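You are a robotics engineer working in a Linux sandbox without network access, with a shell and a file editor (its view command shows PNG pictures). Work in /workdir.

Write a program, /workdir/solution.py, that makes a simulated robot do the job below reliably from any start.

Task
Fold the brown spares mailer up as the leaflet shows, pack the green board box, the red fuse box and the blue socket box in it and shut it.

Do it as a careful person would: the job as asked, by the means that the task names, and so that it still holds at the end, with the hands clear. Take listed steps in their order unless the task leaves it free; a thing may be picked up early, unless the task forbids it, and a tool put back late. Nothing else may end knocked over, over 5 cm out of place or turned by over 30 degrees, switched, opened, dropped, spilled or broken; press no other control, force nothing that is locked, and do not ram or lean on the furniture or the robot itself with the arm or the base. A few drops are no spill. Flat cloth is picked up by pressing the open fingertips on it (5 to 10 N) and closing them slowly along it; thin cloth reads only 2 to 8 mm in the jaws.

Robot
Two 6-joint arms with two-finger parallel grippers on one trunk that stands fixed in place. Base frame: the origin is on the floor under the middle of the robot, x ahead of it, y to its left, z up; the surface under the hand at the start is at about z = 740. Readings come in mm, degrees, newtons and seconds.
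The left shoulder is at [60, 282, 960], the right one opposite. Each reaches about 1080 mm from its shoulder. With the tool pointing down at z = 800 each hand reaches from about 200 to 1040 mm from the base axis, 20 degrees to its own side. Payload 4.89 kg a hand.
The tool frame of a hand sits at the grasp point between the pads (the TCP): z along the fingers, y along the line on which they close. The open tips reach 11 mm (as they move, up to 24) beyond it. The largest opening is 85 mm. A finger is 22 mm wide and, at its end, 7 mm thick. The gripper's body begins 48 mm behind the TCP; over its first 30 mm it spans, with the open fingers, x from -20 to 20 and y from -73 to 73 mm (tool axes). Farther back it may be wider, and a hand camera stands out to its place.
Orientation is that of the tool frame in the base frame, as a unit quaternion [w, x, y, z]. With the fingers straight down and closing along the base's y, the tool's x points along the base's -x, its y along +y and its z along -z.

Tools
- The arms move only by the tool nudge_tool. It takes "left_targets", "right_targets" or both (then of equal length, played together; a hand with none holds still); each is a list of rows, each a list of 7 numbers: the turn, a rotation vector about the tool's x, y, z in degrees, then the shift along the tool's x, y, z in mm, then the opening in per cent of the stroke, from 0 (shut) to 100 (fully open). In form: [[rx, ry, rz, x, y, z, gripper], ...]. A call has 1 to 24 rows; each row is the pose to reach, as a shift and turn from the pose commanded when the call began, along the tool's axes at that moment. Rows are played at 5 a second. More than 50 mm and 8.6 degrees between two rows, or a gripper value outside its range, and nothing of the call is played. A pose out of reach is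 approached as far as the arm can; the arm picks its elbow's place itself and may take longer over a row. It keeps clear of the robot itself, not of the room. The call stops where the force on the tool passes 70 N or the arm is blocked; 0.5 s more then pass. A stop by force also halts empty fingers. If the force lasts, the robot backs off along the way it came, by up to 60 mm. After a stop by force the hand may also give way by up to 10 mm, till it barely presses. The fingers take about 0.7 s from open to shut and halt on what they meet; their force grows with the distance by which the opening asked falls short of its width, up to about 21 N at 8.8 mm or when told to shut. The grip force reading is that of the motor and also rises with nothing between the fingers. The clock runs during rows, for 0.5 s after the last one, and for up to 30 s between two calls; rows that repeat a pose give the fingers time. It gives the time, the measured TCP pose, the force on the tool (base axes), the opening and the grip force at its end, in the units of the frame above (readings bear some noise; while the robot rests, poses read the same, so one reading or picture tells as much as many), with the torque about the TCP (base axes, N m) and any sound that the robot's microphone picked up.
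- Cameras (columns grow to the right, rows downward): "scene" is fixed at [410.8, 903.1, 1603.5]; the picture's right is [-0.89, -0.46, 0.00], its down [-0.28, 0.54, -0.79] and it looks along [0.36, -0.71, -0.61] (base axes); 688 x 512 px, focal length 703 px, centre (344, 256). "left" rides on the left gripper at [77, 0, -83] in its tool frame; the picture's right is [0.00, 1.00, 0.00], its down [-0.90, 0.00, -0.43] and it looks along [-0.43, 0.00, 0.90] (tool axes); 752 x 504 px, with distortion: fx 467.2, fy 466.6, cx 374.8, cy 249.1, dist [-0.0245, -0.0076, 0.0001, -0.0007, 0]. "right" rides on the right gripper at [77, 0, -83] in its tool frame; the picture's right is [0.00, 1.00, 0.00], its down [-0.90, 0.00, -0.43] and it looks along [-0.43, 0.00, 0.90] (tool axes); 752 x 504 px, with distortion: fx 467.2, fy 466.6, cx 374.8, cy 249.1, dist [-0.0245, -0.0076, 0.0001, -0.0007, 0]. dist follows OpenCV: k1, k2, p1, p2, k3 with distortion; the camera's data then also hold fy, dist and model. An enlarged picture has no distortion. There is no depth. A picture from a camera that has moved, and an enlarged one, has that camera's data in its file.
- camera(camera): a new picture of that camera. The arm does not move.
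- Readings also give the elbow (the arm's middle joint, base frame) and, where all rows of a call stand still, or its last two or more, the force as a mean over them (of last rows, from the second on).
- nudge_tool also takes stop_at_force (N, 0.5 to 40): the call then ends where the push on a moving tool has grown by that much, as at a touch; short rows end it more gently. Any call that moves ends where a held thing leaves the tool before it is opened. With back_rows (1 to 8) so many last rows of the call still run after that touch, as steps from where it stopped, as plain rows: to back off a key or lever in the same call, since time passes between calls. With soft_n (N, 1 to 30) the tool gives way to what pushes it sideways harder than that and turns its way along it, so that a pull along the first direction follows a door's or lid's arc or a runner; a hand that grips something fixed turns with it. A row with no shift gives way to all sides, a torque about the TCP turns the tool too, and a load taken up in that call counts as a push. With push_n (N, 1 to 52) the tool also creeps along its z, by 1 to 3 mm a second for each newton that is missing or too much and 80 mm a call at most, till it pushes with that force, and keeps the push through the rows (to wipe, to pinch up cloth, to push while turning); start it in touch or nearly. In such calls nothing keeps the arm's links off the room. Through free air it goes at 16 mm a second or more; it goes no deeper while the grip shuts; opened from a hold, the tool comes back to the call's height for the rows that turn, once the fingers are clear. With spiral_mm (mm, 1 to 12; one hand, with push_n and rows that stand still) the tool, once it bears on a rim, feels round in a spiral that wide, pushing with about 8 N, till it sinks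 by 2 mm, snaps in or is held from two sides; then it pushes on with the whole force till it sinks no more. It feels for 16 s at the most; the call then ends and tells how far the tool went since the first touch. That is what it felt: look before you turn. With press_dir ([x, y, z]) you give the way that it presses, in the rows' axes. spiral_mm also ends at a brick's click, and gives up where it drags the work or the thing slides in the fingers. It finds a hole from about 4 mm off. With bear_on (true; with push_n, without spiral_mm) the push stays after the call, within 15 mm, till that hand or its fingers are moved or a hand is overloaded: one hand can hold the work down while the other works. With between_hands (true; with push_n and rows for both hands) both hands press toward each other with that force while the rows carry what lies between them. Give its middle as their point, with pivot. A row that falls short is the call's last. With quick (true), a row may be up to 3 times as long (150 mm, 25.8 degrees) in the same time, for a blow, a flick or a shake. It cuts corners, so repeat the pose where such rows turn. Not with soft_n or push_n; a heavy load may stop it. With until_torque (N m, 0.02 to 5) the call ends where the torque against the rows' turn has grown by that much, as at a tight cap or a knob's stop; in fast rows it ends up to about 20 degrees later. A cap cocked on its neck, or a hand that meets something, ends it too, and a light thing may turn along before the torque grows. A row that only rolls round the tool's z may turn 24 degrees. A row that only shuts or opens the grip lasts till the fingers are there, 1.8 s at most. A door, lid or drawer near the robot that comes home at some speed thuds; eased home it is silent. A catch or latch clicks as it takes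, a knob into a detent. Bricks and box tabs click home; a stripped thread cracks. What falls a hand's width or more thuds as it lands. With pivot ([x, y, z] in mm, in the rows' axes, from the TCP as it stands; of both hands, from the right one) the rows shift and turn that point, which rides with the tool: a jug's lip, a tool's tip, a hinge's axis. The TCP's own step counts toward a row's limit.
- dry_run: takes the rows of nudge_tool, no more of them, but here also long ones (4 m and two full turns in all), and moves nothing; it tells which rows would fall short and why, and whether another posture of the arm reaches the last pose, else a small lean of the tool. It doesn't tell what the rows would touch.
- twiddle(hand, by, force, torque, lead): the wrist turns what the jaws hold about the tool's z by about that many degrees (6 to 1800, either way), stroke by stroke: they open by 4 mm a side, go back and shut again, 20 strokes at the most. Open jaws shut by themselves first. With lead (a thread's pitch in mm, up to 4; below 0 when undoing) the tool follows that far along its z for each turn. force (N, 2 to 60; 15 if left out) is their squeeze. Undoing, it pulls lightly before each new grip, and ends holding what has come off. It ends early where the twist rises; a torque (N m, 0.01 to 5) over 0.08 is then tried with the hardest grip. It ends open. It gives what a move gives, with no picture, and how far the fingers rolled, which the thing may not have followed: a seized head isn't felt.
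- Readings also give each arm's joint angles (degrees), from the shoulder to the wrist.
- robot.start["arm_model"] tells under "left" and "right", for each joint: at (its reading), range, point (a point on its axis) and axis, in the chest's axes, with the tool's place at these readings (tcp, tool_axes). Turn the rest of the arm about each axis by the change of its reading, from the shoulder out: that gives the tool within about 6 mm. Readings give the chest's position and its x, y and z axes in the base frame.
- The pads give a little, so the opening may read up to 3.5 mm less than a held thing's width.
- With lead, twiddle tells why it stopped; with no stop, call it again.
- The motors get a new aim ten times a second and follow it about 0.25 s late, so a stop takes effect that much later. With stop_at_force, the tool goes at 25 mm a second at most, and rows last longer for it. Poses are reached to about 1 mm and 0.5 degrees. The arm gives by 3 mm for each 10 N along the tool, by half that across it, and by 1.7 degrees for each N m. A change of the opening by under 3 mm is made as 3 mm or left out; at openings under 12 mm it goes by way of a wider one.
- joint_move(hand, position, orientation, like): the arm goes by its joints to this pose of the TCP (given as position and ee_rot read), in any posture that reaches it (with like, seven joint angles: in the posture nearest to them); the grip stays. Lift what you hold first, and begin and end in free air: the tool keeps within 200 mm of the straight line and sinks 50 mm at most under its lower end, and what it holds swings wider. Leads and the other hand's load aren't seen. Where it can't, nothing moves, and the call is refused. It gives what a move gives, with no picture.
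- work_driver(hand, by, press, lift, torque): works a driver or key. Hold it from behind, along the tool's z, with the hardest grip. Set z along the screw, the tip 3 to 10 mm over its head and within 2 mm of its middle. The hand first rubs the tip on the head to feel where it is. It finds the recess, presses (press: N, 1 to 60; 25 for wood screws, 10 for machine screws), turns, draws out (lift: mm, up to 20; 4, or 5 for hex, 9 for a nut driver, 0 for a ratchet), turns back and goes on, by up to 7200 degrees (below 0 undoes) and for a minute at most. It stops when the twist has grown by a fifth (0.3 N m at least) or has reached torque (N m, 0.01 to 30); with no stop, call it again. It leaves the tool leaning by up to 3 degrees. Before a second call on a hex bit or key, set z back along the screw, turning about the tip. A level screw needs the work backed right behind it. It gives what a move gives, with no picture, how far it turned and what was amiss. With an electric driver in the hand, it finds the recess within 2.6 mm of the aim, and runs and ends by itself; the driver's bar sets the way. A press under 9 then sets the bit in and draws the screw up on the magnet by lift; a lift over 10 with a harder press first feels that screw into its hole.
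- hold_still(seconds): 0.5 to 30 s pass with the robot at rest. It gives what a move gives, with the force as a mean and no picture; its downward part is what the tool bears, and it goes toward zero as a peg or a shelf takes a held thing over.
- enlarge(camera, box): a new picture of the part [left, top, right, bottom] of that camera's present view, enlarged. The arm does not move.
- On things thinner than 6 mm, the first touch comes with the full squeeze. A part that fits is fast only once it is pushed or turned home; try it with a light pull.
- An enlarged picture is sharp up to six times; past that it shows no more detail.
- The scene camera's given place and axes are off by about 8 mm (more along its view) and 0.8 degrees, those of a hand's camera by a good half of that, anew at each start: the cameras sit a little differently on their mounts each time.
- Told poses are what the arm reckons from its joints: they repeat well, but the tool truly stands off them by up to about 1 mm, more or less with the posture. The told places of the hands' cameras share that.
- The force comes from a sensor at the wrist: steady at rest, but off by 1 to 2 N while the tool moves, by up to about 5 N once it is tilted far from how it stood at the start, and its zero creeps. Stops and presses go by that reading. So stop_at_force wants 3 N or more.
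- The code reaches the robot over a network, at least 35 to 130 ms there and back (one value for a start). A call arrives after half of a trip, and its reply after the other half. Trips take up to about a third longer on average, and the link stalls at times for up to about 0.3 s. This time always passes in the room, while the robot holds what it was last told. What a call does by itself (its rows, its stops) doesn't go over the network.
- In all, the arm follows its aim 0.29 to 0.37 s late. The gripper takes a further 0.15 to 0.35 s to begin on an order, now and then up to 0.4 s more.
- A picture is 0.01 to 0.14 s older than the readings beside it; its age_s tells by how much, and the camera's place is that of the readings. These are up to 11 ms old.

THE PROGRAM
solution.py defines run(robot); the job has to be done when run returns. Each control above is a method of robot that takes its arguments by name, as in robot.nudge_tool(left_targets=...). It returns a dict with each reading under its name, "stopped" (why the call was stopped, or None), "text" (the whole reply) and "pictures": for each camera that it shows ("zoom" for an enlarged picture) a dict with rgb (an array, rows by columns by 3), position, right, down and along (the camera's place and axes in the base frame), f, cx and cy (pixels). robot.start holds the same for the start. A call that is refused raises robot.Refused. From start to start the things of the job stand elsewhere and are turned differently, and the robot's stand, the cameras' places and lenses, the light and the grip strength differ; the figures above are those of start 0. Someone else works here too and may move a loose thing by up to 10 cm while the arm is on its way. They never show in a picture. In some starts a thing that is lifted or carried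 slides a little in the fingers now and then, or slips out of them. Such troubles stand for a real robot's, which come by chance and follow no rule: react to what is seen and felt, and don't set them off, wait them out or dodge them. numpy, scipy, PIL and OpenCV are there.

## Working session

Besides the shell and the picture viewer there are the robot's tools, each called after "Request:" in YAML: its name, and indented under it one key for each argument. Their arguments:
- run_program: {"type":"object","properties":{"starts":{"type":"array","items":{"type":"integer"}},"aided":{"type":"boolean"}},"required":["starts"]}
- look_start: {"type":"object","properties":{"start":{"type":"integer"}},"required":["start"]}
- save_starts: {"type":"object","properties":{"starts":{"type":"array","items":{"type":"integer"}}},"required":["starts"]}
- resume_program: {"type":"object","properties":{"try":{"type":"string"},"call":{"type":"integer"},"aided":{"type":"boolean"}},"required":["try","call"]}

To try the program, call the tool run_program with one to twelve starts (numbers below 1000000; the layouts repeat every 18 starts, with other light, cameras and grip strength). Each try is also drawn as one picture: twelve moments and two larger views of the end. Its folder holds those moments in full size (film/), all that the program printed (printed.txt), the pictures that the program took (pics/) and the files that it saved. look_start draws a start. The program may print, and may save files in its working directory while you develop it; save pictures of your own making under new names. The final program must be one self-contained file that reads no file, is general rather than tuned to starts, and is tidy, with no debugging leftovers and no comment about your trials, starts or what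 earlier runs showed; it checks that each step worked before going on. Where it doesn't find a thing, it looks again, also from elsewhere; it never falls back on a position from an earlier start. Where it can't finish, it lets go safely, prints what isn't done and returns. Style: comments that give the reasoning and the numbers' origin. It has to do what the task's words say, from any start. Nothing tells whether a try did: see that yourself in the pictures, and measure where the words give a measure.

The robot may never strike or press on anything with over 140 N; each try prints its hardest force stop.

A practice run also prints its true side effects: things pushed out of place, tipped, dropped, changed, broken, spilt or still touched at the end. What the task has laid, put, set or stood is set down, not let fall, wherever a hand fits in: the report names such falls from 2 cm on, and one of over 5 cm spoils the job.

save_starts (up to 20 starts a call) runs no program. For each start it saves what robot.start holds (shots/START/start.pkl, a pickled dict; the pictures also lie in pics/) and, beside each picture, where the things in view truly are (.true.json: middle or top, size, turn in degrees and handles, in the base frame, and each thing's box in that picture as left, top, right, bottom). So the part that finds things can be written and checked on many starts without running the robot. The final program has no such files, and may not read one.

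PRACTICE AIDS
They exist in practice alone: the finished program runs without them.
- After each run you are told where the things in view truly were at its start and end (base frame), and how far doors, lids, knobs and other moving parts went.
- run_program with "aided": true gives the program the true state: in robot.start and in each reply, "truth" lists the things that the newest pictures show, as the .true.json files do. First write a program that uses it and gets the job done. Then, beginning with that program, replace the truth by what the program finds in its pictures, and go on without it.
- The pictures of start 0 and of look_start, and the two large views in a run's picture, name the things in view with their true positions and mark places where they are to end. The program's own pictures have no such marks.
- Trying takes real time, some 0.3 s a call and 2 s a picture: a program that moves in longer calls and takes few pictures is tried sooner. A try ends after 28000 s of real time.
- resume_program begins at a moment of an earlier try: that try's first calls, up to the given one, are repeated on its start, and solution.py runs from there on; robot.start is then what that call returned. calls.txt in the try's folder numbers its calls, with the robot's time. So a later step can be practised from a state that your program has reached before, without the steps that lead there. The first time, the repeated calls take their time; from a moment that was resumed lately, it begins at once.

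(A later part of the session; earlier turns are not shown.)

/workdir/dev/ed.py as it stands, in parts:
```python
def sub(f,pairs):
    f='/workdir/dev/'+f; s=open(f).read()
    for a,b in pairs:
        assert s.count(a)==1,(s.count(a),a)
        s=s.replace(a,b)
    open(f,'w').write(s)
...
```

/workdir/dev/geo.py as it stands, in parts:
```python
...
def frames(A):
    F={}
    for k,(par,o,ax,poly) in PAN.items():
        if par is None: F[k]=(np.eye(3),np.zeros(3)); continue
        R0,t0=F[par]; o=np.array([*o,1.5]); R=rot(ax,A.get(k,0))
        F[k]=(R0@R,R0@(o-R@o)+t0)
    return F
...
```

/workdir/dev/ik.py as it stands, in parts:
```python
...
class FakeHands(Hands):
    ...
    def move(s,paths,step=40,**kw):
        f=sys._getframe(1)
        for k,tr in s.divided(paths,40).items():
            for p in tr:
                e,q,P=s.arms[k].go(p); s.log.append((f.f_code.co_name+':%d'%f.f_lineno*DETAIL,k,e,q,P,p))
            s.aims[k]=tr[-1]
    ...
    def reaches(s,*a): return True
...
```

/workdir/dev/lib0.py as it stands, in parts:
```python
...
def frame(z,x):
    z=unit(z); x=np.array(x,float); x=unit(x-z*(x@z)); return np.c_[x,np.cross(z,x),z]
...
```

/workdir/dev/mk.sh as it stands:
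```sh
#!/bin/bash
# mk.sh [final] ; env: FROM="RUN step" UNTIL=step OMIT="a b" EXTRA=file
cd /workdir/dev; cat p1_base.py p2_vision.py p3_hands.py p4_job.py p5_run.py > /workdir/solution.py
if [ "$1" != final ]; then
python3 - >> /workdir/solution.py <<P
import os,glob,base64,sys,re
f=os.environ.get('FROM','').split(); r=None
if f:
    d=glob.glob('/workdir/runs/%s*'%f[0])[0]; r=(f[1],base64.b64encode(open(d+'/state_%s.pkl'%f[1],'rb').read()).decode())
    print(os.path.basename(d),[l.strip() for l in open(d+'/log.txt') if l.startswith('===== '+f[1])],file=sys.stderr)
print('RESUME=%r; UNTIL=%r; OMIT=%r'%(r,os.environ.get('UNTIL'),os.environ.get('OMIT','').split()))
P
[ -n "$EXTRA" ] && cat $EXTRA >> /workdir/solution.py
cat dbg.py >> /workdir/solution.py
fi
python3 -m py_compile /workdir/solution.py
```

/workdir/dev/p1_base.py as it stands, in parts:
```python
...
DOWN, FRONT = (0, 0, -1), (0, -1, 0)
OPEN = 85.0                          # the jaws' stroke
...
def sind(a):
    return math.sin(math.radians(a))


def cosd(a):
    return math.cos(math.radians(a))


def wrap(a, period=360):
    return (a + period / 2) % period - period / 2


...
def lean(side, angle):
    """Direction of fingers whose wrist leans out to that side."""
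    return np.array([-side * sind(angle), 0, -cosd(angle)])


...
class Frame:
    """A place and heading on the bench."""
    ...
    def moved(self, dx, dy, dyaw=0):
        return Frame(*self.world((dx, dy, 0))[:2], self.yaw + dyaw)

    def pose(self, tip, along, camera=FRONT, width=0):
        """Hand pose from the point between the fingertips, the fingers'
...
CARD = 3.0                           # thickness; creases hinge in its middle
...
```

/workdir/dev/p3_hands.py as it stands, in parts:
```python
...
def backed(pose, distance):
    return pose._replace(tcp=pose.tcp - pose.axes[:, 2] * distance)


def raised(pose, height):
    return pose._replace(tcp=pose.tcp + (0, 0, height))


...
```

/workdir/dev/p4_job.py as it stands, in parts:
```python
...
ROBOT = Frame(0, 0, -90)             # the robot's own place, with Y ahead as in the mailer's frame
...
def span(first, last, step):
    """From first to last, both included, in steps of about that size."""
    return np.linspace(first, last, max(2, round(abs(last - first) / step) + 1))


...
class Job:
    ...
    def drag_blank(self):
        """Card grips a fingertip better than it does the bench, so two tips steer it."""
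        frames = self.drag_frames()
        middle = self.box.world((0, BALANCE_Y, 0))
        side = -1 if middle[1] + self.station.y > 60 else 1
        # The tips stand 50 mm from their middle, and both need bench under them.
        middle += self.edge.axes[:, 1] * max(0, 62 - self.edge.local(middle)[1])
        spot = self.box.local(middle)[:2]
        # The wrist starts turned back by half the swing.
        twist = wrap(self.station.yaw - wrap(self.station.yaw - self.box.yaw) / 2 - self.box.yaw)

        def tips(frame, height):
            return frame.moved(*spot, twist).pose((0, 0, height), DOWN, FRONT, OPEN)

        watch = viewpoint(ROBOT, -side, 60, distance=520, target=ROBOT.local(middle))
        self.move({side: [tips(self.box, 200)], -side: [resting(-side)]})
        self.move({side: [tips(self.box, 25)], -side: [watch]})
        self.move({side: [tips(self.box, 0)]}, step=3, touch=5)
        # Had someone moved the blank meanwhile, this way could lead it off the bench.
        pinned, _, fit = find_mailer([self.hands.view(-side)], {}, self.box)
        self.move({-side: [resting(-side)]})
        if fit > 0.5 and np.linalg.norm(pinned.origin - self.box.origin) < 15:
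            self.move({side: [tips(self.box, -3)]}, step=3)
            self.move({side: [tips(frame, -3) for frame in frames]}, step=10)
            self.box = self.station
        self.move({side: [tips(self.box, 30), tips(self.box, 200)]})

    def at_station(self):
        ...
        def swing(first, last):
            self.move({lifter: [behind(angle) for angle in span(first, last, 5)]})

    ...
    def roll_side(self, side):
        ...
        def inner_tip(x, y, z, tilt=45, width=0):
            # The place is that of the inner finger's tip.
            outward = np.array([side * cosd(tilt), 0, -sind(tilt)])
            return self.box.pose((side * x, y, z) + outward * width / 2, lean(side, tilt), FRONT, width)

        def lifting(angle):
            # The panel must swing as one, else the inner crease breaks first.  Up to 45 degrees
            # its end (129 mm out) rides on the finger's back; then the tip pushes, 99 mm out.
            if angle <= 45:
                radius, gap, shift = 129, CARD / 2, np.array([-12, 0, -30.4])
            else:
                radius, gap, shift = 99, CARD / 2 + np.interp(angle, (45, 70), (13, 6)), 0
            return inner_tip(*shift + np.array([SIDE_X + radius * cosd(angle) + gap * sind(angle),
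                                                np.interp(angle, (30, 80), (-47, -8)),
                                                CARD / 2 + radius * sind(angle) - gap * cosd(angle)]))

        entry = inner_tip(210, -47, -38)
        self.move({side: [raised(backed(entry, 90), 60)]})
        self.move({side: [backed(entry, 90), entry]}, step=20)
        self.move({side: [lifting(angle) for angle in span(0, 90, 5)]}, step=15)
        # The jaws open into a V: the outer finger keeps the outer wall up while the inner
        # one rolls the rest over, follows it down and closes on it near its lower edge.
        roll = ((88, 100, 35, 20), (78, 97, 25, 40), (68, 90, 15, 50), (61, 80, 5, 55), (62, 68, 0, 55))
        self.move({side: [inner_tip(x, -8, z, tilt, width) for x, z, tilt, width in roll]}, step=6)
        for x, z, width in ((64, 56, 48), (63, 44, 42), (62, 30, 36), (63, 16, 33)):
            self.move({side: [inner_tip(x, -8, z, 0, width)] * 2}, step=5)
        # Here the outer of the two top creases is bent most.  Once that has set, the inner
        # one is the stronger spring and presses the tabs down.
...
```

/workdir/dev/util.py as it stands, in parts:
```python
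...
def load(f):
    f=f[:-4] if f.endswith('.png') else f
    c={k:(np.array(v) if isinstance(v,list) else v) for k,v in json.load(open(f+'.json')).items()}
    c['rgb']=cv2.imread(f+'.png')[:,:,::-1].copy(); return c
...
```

```bash
cd /workdir; python3 - <<'E'
import json,glob
for i in range(18):
    T=json.load(open(glob.glob('shots/%d/pics/*scene*.true.json'%i)[0]))
    T=T if isinstance(T,list) else T.get('things',T)
    m=[t for t in T if t['name']=='brown spares mailer']
    print(i,[(t['centre'],t['yaw']) for t in m], [(t['name'][0],t['centre'][:2]) for t in T if t['name'].endswith('box')])
E
for r in 039_start22 039_start23 035_start7 034_start17 034_start1 036_start3; do echo $r; awk '/===== place_blank/,/===== raise_walls/' runs/$r/log.txt | grep -E "SEE" | cut -c1-80; done
```

```text
0 [([733.0, 28.0, 741.0], -97.0)] [('g', [936.0, 244.0]), ('r', [762.0, -258.0]), ('b', [898.0, -198.0])]
1 [([819.0, 4.0, 741.0], 64.0)] [('g', [960.0, 376.0]), ('r', [876.0, -273.0]), ('b', [1006.0, -285.0])]
2 [([860.0, 87.0, 741.0], 97.0)] [('g', [985.0, 328.0]), ('r', [761.0, -225.0]), ('b', [850.0, -287.0])]
3 [([719.0, 18.0, 741.0], -112.0)] [('g', [835.0, 382.0]), ('r', [815.0, -275.0]), ('b', [921.0, -327.0])]
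4 [([728.0, -108.0, 741.0], -91.0)] [('g', [811.0, 345.0]), ('r', [915.0, -387.0]), ('b', [957.0, -276.0])]
5 [([721.0, 104.0, 741.0], -122.0)] [('g', [937.0, 351.0]), ('r', [764.0, -249.0]), ('b', [1020.0, -225.0])]
6 [([741.0, 87.0, 741.0], 141.0)] [('g', [837.0, 374.0]), ('r', [788.0, -162.0]), ('b', [835.0, -269.0])]
7 [([792.0, 195.0, 741.0], -30.0)] [('g', [1047.0, 430.0]), ('r', [786.0, -29.0]), ('b', [988.0, -50.0])]
8 [([763.0, 98.0, 741.0], -99.0)] [('g', [911.0, 307.0]), ('r', [989.0, -91.0]), ('b', [1018.0, -252.0])]
9 [([675.0, 4.0, 741.0], -85.0)] [('g', [927.0, 263.0]), ('r', [874.0, -230.0]), ('b', [783.0, -346.0])]
10 [([762.0, -92.0, 741.0], -98.0)] [('g', [920.0, 238.0]), ('r', [923.0, -313.0]), ('b', [1046.0, -281.0])]
11 [([777.0, -24.0, 741.0], 3.0)] [('g', [1028.0, 338.0]), ('r', [875.0, -185.0]), ('b', [941.0, -357.0])]
12 [([714.0, 127.0, 741.0], -84.0)] [('g', [860.0, 342.0]), ('r', [985.0, -190.0]), ('b', [887.0, -124.0])]
13 [([822.0, 150.0, 741.0], 69.0)] [('g', [1046.0, 227.0]), ('r', [726.0, -243.0]), ('b', [707.0, -130.0])]
14 [([753.0, 130.0, 741.0], -95.0)] [('g', [937.0, 347.0]), ('r', [829.0, -148.0]), ('b', [805.0, -242.0])]
15 [([713.0, 37.0, 741.0], -60.0)] [('g', [823.0, 413.0]), ('r', [941.0, -184.0]), ('b', [774.0, -364.0])]
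16 [([757.0, 145.0, 741.0], -115.0)] [('g', [739.0, 387.0]), ('r', [979.0, -223.0]), ('b', [859.0, -360.0])]
17 [([723.0, 54.0, 741.0], -92.0)] [('g', [813.0, 402.0]), ('r', [987.0, -73.0]), ('b', [1038.0, -139.0])]
039_start22
SEE fit 0.83 at 728 -109 -90.6 err [-0.9  0.4] -0.4  |  t0.1
SEE fit 0.98 at 654 -13 -91.8 err [-0.2  0. ] -0.2  |  t0.1
SEE fit 0.82 at 653 -14 -91.6 err [-0.7  0.5] -0.4  |  t0.1
SEE fit 0.98 at 649 0 -90.7 err [0.  0.5] -0.3  |  t0.1
039_start23
SEE fit 0.84 at 721 104 -122.4 err [-0.  -0.6] 0.4  |  t0.1
SEE fit 0.98 at 608 25 -99.1 err [-0.  -0.5] 0.1  |  t0.1
SEE fit 0.81 at 609 25 -99.0 err [-0.4 -0.6] 0.0  |  t0.1
SEE fit 0.98 at 600 9 -93.0 err [-0.7  0.1] -0.0  |  t0.1
SEE fit 0.83 at 600 9 -93.0 err [-0.7  0. ] -0.0  |  t0.1
SEE fit 0.98 at 598 6 -91.6 err [-0.5 -0.2] -0.4  |  t0.1
035_start7
SEE fit 0.89 at 792 194 -30.7 err [-0.6  1.2] 0.7  |  t0.2
SEE fit 0.98 at 701 4 -54.5 err [-0.2  0.7] 0.5  |  t0.2
SEE fit 0.84 at 701 4 -54.4 err [-0.7  1.5] 0.4  |  t0.1
SEE fit 0.98 at 651 -5 -78.4 err [-0.7  0.1] 0.4  |  t0.2
SEE fit 0.86 at 651 -5 -78.4 err [-1.1  0.6] 0.4  |  t0.1
SEE fit 0.98 at 648 4 -87.5 err [-0.2  1. ] 0.5  |  t0.2
SEE fit 0.84 at 648 3 -87.5 err [-1.1  1.5] 0.5  |  t0.1
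SEE fit 0.98 at 647 5 -89.8 err [-0.3  0.5] -0.2  |  t0.1
034_start17
SEE fit 0.97 at 658 12 -89.5 err [-0.2 -0.6] 0.5  |  t0.1
SEE fit 0.98 at 649 3 -89.9 err [-0.3 -0.5] -0.1  |  t0.1
034_start1
SEE fit 0.13 at 592 -19 -65.1 err [65.3 16.9] 34.1  |  t0.1
SEE fit 0.98 at 635 -71 -31.4 err [0.3 0.3] 0.4  |  t1.2
SEE fit 0.98 at 603 -20 -70.9 err [-0.2  0.8] -0.1  |  t0.1
SEE fit 0.98 at 599 -4 -83.8 err [0.1 0.1] -0.2  |  t0.1
SEE fit 0.98 at 597 1 -88.6 err [-0.1  0.8] 0.6  |  t0.1
036_start3
```

```bash
cd /workdir; cat dev/ed.py; cat > /tmp/e.py <<'E'
exec(open('/workdir/dev/ed.py').read())
f='/workdir/dev/p4_job.py'
sub(f,[
('''        def lifting(angle):
            # The panel must swing as one, else the inner crease breaks first.  Up to 45 degrees
            # its end (129 mm out) rides on the finger's back; then the tip pushes, 99 mm out.
            if angle <= 45:
                radius, gap, shift = 129, CARD / 2, np.array([-12, 0, -30.4])
''','''        def lifting(angle, first_tilt):
            # The panel must swing as one, else the inner crease breaks first.  Up to 45 degrees
            # its end (129 mm out) rides on the finger's back, 30 mm behind the tip and 13 mm
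            # off its middle; then the tip pushes, 99 mm out.
            tilt = np.interp(angle, (0, 20), (first_tilt, 45))
            if angle <= 45:
                radius, gap, shift = 129, CARD / 2, 30 * lean(1, tilt) + 13 * lean(1, tilt - 90)
'''),
('''                                                CARD / 2 + radius * sind(angle) - gap * cosd(angle)]))

        entry = inner_tip(210, -47, -38)
''','''                                                CARD / 2 + radius * sind(angle) - gap * cosd(angle)]), tilt)

        def has_room(tilt):
            poses = [backed(lifting(0, tilt), 90)] + [lifting(angle, tilt) for angle in (0, 10, 20)]
            return self.hands.reaches(side, [raised(pose, -15) for pose in poses])

        # The finger enters under the corner that overhangs the bench; more steeply
        # where the wrist would else meet the robot's body.
        steepness = next(filter(has_room, (45, 36)), 30)
        entry = raised(lifting(0, steepness), -8)
'''),
('[lifting(angle) for angle in span(0, 90, 5)]','[lifting(angle, steepness) for angle in span(0, 90, 5)]'),
('''        # The wrist starts turned back by half the swing.
        twist = wrap(self.station.yaw - wrap(self.station.yaw - self.box.yaw) / 2 - self.box.yaw)

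        def tips(frame, height):
            return frame.moved(*spot, twist).pose((0, 0, height), DOWN, FRONT, OPEN)
''','''        # The blank follows only two thirds of the tips' turn, so they turn the more.
        # Halfway through, the wrist stands as it does when at rest.
        halfway = (frames[0].yaw + frames[-1].yaw) / 2

        def tips(frame, height):
            heading = ROBOT.yaw + 1.4 * (frame.yaw - halfway)
            return Frame(*frame.moved(*spot).origin[:2], heading).pose((0, 0, height), DOWN, FRONT, OPEN)
'''),
('''            self.box = self.station
        self.move({side: [tips(self.box, 30), tips(self.box, 200)]})
''','''            self.box = self.station
        self.move({side: [raised(self.hands.aims[side], 200)]})
'''),
])
E
python3 /tmp/e.py; python3 - <<'E'
exec(open('/workdir/dev/p1_base.py').read())
print(30*lean(1,45)+13*lean(1,-45), 30*lean(1,36)+13*lean(1,36-90))
E
FROM="039_start20 lock_sides" dev/mk.sh
```

```text
def sub(f,pairs):
    f='/workdir/dev/'+f; s=open(f).read()
    for a,b in pairs:
        assert s.count(a)==1,(s.count(a),a)
        s=s.replace(a,b)
    open(f,'w').write(s)
def span_(f,a,b,new):
    f='/workdir/dev/'+f; s=open(f).read(); i=s.index(a); j=s.index(b,i); open(f,'w').write(s[:i]+new+s[j:])
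[-12.02081528   0.         -30.40559159] [ -7.11633664   0.         -31.91171811]Traceback (most recent call last):
  File "/tmp/e.py", line 3, in <module>
    sub(f,[
    ~~~^^^^
    ('''        def lifting(angle):
    ^^^^^^^^^^^^^^^^^^^^^^^^^^^^^^^
    ...<44 lines>...
    '''),
    ^^^^^
    ])
    ^^
  File "<string>", line 2, in sub
FileNotFoundError: [Errno 2] No such file or directory: '/workdir/dev//workdir/dev/p4_job.py'
039_start20 ['===== lock_sides after call 134']
```

```bash
cd /workdir; sed -i "s#f='/workdir/dev/p4_job.py'#f='p4_job.py'#" /tmp/e.py; python3 /tmp/e.py && FROM="039_start20 lock_sides" dev/mk.sh
```

```text
039_start20 ['===== lock_sides after call 134']
```

Request:
resume_program:
  try: "039_start20"
  call: 134
  aided: true

```text
start 20: the program ran to its end; ended at 739 s after 179 calls; force stops 0; side effects: none; picture: runs/041_start20/film.png
truly, at the start (base frame, mm): brown spares mailer middle [860.0, 87.0, 741.0], turned 97.0 degrees; green board box middle [985.0, 328.0, 748.0], turned -1.0 degrees; brown spares mailer inside top [856.0, 87.0, 743.0], turned 97.0 degrees; red fuse box middle [761.0, -225.0, 748.0], turned 147.0 degrees; blue socket box middle [850.0, -287.0, 748.0], turned -143.0 degrees; brown spares mailer right lid wing middle [682.0, 172.0, 741.0], turned to 0.0 degrees (shut 90.0, open 0.0); brown spares mailer tuck flap middle [615.0, 59.0, 741.0], turned to -0.0 degrees (shut 90.0, open 0.0); brown spares mailer lid middle [694.0, 68.0, 741.0], turned to -0.0 degrees (shut 90.0, open 0.0); brown spares mailer right back ear middle [765.0, 191.0, 741.0], turned to 0.0 degrees (shut 90.0, open 0.0); brown spares mailer left lid wing middle [706.0, -36.0, 741.0], turned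 to 0.0 degrees (shut 90.0, open 0.0); brown spares mailer back wall middle [776.0, 77.0, 741.0], turned to -0.0 degrees (shut 90.0, open 0.0); brown spares mailer left back ear middle [791.0, -35.0, 741.0], turned to 0.0 degrees (shut 90.0, open 0.0)
truly, at the end (base frame, mm): brown spares mailer left wall top middle [658.0, 153.0, 803.0], turned to 81.8 degrees (shut 90.0, open 0.0); brown spares mailer right wall top middle [655.0, -28.0, 803.0], turned to 80.2 degrees (shut 90.0, open 0.0); brown spares mailer left lid wing middle [658.0, 142.0, 778.0], turned to 96.3 degrees (shut 90.0, open 0.0); brown spares mailer right lid wing middle [656.0, -17.0, 779.0], turned to 97.5 degrees (shut 90.0, open 0.0); brown spares mailer left outer wall middle [658.0, 156.0, 772.0], turned to 89.6 degrees (shut 90.0, open 0.0); brown spares mailer left inner wall middle [658.0, 149.0, 773.0], turned to 97.4 degrees (shut 90.0, open 0.0); brown spares mailer right outer wall middle [655.0, -31.0, 772.0], turned to 89.6 degrees (shut 90.0, open 0.0); brown spares mailer right inner wall middle [655.0, -24.0, 774.0], turned to 99.1 degrees (shut 90.0, open 0.0); brown spares mailer lid middle [657.0, 63.0, 801.0], turned to 90.7 degrees (shut 90.0, open 0.0); brown spares mailer back wall middle [710.0, 62.0, 772.0], turned to 91.2 degrees (shut 90.0, open 0.0); brown spares mailer tuck flap middle [605.0, 63.0, 772.0], turned to 88.9 degrees (shut 90.0, open 0.0); brown spares mailer front wall middle [602.0, 63.0, 772.0], turned to 89.1 degrees (shut 90.0, open 0.0)
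truly, parts that move: brown spares mailer right lid wing turns from 90 (shut) to 0 (open) degrees: 0 at the start, 0 to 164 on the way, 97.5 at the end; brown spares mailer tuck flap turns from 90 (shut) to 0 (open) degrees: -0 at the start, -0 to 116 on the way, 88.9 at the end; brown spares mailer lid turns from 90 (shut) to 0 (open) degrees: -0 at the start, -0.5 to 90.7 on the way, 90.7 at the end; brown spares mailer right back ear turns from 90 (shut) to 0 (open) degrees: 0 at the start, -1.1 to 142.9 on the way, 89.5 at the end; brown spares mailer left lid wing turns from 90 (shut) to 0 (open) degrees: 0 at the start, 0 to 161.9 on the way, 96.3 at the end; brown spares mailer back wall turns from 90 (shut) to 0 (open) degrees: -0 at the start, -0.4 to 91.3 on the way, 91.2 at the end; brown spares mailer left back ear turns from 90 (shut) to 0 (open) degrees: 0 at the start, -5.2 to 142.3 on the way, 89.5 at the end; brown spares mailer right outer wall turns from 90 (shut) to 0 (open) degrees: -0 at the start, -0 to 90.3 on the way, 89.6 at the end
The mailer is folded, packed and shut.
```

View /workdir/runs/041_start20/film.png

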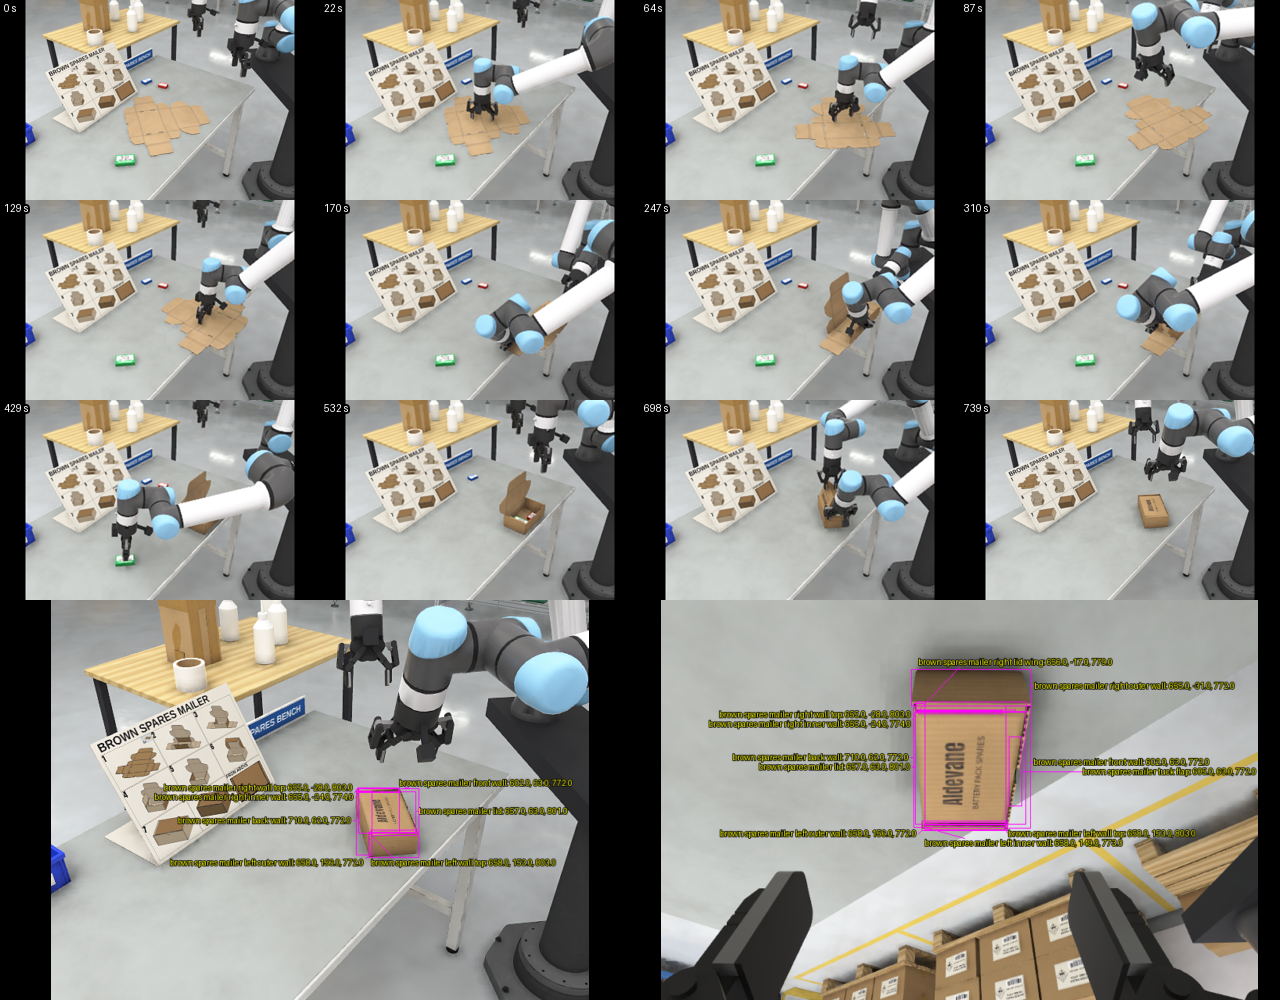

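```bash
cd /workdir; cat dev/sum.py; python3 dev/sum.py 1 | cut -c1-220; grep -E "face_robot|DRY None" runs/041_start20/log.txt | cut -c1-200
```

```text
"""one-paragraph summary of the N newest runs"""
import sys,glob,re
for d in sorted(glob.glob('/workdir/runs/*'),key=lambda d:[int(x) for x in re.findall(r'\d+',d)])[-int(sys.argv[1]):]:
    L=open(d+'/log.txt').read().split('\n'); o=[]; A={}; clicks=0; step=''; fits=[]
    for i,l in enumerate(L):
        A.update(re.findall(r'\b([lr]?[a-z]{2})=(-?\d+)',l.split('|')[-1]) if not l.startswith('SEE') else [])
        if l.startswith('====='): step=l.split()[1]
        if l.startswith('SEE'):
            f=float(l.split()[2]); m=re.search(r'err \[ *(\S+) +(\S+?) *\] (\S+)',l)
            if f<0.88 or m and (max(abs(float(m[1])),abs(float(m[2])))>4 or abs(float(m[3]))>1.5): o.append('[%s %s]'%(step[:7],re.sub(r' at \S+ \S+ \S+| mounts.*|\|.*','',l)[4:].strip()))
        if 'hold_ears' in l and 'hold_ears' not in L[i+1]: o.append('held b%s f%s'%(A.get('bw'),A.get('fw')))
        if 'click_in' in l:
            clicks+=1
            if 'click,' in l or 'click_in' not in L[i+1]: o.append('click@%d'%((clicks+1)//3)); clicks=0
        if l.startswith('FLAP'):
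            w=l.split()
            if w[-2]!='None' and abs(float(w[-3])-float(w[-2]))>5 and w[-1]=='True': o.append('['+l+']')
        if 'STOP' in l and 'set_down' not in l and 'drag_blank' not in l: o.append('[%s %s]'%(l.split()[1].split(':')[0]+'@'+l.split()[0],re.sub(r'stopped in row \d+ ','',l.split('STOP ')[1])[:42]))
        if l.startswith('FAILED') or 'out of reach' in l: o.append('['+l[-110:]+']')
        if l.startswith('ITEM') and ' None ' in l[:32] and "True)" in l and step!='pack': o.append('[miss %s %s]'%(step[:7],l.split()[1]))
    cnt=lambda k:sum(k in l for l in L)
    print(d.split('/')[-1],'drags',sum('drag_blank' in l and 'drag_blank' not in n for l,n in zip(L,L[1:]))//2,'setdowns',sum('set_down' in l and 'STOP' in l for l in L),'letgo',cnt('let_go'),*o,L[-2])
041_start20 drags 0 setdowns 3 letgo 0 held b87 f87 click@1 click@1 [pick@225 (right hand): the force on the tool change] [shut_lid@308 (left hand): the held thing left the tool;] END 313
157 has_room:970 DRY None right hand would fall short: row 2, 3, 4 (row 2: the arm would meet the robot's body; short by 70.0 mm and 0.0 degrees; another posture of the arm reaches the last pose)
253 face_robot:1262 |r 89 -8 75 F0 0 0 w36 | M 1 -0 1 y-0.2 t0|
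254 face_robot:1263 |r 89 -8 39 F0 0 0 w10 | M -1 1 2 y-0.2 t0| G(-38 1 11 y89 t0) 
255 face_robot:1264 |r 87 82 39 F0 -1 0 w10 | M -1 59 2 y19.8 t0| G(-35 46 11 y-70 t0)  R(40 47 11 y19 t0)  B(26 90 11 y19 t0) 
256 face_robot:1264 |r 70 122 39 F0 -1 0 w10 | M -1 66 2 y43.8 t0| G(-28 39 11 y-46 t0)  R(40 71 11 y43 t0)  B(10 105 11 y44 t0) 
```

```bash
cd /workdir; grep -nE "^(21[5-9]|22[0-9]|23[0-9]) |ITEM" runs/041_start20/log.txt | cut -c1-200 | sed -n 1,60p
```

```text
48:ITEM green board box 985 329 -1 ('err [ 0.5 -1.2  8. ] -0', 'tilt', 0, True)
64:ITEM green board box 634 133 135 ('err [ 0.4 -0.1 11. ] -0', 'tilt', 0, True)
65:ITEM red fuse box 761 -225 147 ('err [0.2 0.2 8. ] 0', 'tilt', 0, True)
66:ITEM blue socket box None ([850.0, -287.0, 748.0], 'tilt', 0, True)
70:ITEM red fuse box 761 -225 147 ('err [-0.1  0.1  8. ] 0', 'tilt', 0, True)
83:216 look_inside:1191 |l -145 -269 290 F0 0 0 w85|r 423 296 289 F0 -1 0 w85 | M 1 -0 1 y-0.2 t0|
84:217 look_inside:1193 |r 0 9 271 F0 0 0 w85 | M 1 -0 1 y-0.2 t0|
85:219 look_inside:1195 |r 423 295 289 F0 0 0 w85 | M 1 -0 1 y-0.2 t0|
86:ITEM green board box 634 133 135 ('err [ 0.1 -0.1 11. ] -0', 'tilt', 0, True)
87:ITEM red fuse box 566 99 45 ('err [ 0.7  0.  11. ] -0', 'tilt', 0, True)
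88:ITEM blue socket box None ([850.0, -287.0, 748.0], 'tilt', 0, True)
89:220 grips:1049 DRY  every row is in reach
90:221 pick:1066 |l -145 -269 290 F0 0 0 w85|r 423 295 289 F0 0 0 w85 | M 1 -0 1 y-0.2 t0|
91:222 pick:1067 |r 104 425 121 F0 1 0 w85 | M 1 -0 1 y-0.2 t0|
92:ITEM blue socket box 850 -288 37 ('err [0.6 0.9 8. ] -0', 'tilt', 0, True)
93:224 pick:1073 |r 109 444 44 F-1 0 0 w71 | M 1 -0 1 y-0.2 t0| B(139 450 8 y-9 t0) 
94:225 pick:1074 |r 110 451 18 F0 0 1 w71 | M 1 -0 1 y-0.2 t0| B(167 449 8 y-9 t0)  STOP stopped in row 7 (right hand): the force on the tool changed by as muc
95:226 pick:1078 |r 104 425 121 F0 1 -1 w85 | M 1 -0 1 y-0.2 t0|
96:227 pick:1079 |r 423 295 290 F0 0 0 w85 | M 1 -0 1 y-0.2 t0|
97:228 survey_views:676 |l -60 -71 329 F0 0 0 w85|r 224 211 329 F0 0 0 w85 | M 1 -0 1 y-0.2 t0|
98:ITEM blue socket box 812 -328 36 ('err [-2.2  1.9  8. ] 0', 'tilt', 0, True)
99:231 grips:1049 DRY  every row is in reach
100:232 pick:1066 |l -145 -268 290 F0 0 0 w85|r 422 295 290 F-1 0 0 w85 | M 1 -0 1 y-0.2 t0|
101:233 pick:1067 |r 161 426 121 F0 0 0 w85 | M 1 -0 1 y-0.2 t0|
102:ITEM blue socket box 809 -329 36 ('err [0.5 0.5 8. ] -0', 'tilt', 0, True)
103:235 pick:1073 |r 167 443 44 F0 0 0 w71 | M 1 -0 1 y-0.2 t0|
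104:236 pick:1074 |r 168 451 10 F0 0 0 w71 | M 1 -0 1 y-0.2 t0|
105:237 pick:1075 |r 168 452 7 F0 1 2 w52 | M 1 -0 1 y-0.2 t0|
106:238 stow:1180 |r 169 453 32 F0 0 -1 w52 | M 1 -0 1 y-0.2 t0| B(168 451 33 y-9 t0) 
107:239 stow:1181 |r 197 -4 31 F0 0 0 w52 | M 1 -0 1 y-0.2 t0| B(197 -5 33 y0 t0) 
119:ITEM green board box 634 133 135 ('err [ 0.2 -0.3 11. ] -0', 'tilt', 0, True)
120:ITEM red fuse box 566 99 45 ('err [ 0.9  0.3 11. ] -0', 'tilt', 0, True)
121:ITEM blue socket box 597 66 47 ('err [ 0.9  0.8 11. ] -2', 'tilt', 0, True)
```

```bash
cd /workdir; dev/mk.sh
```

```text
(no output)
```

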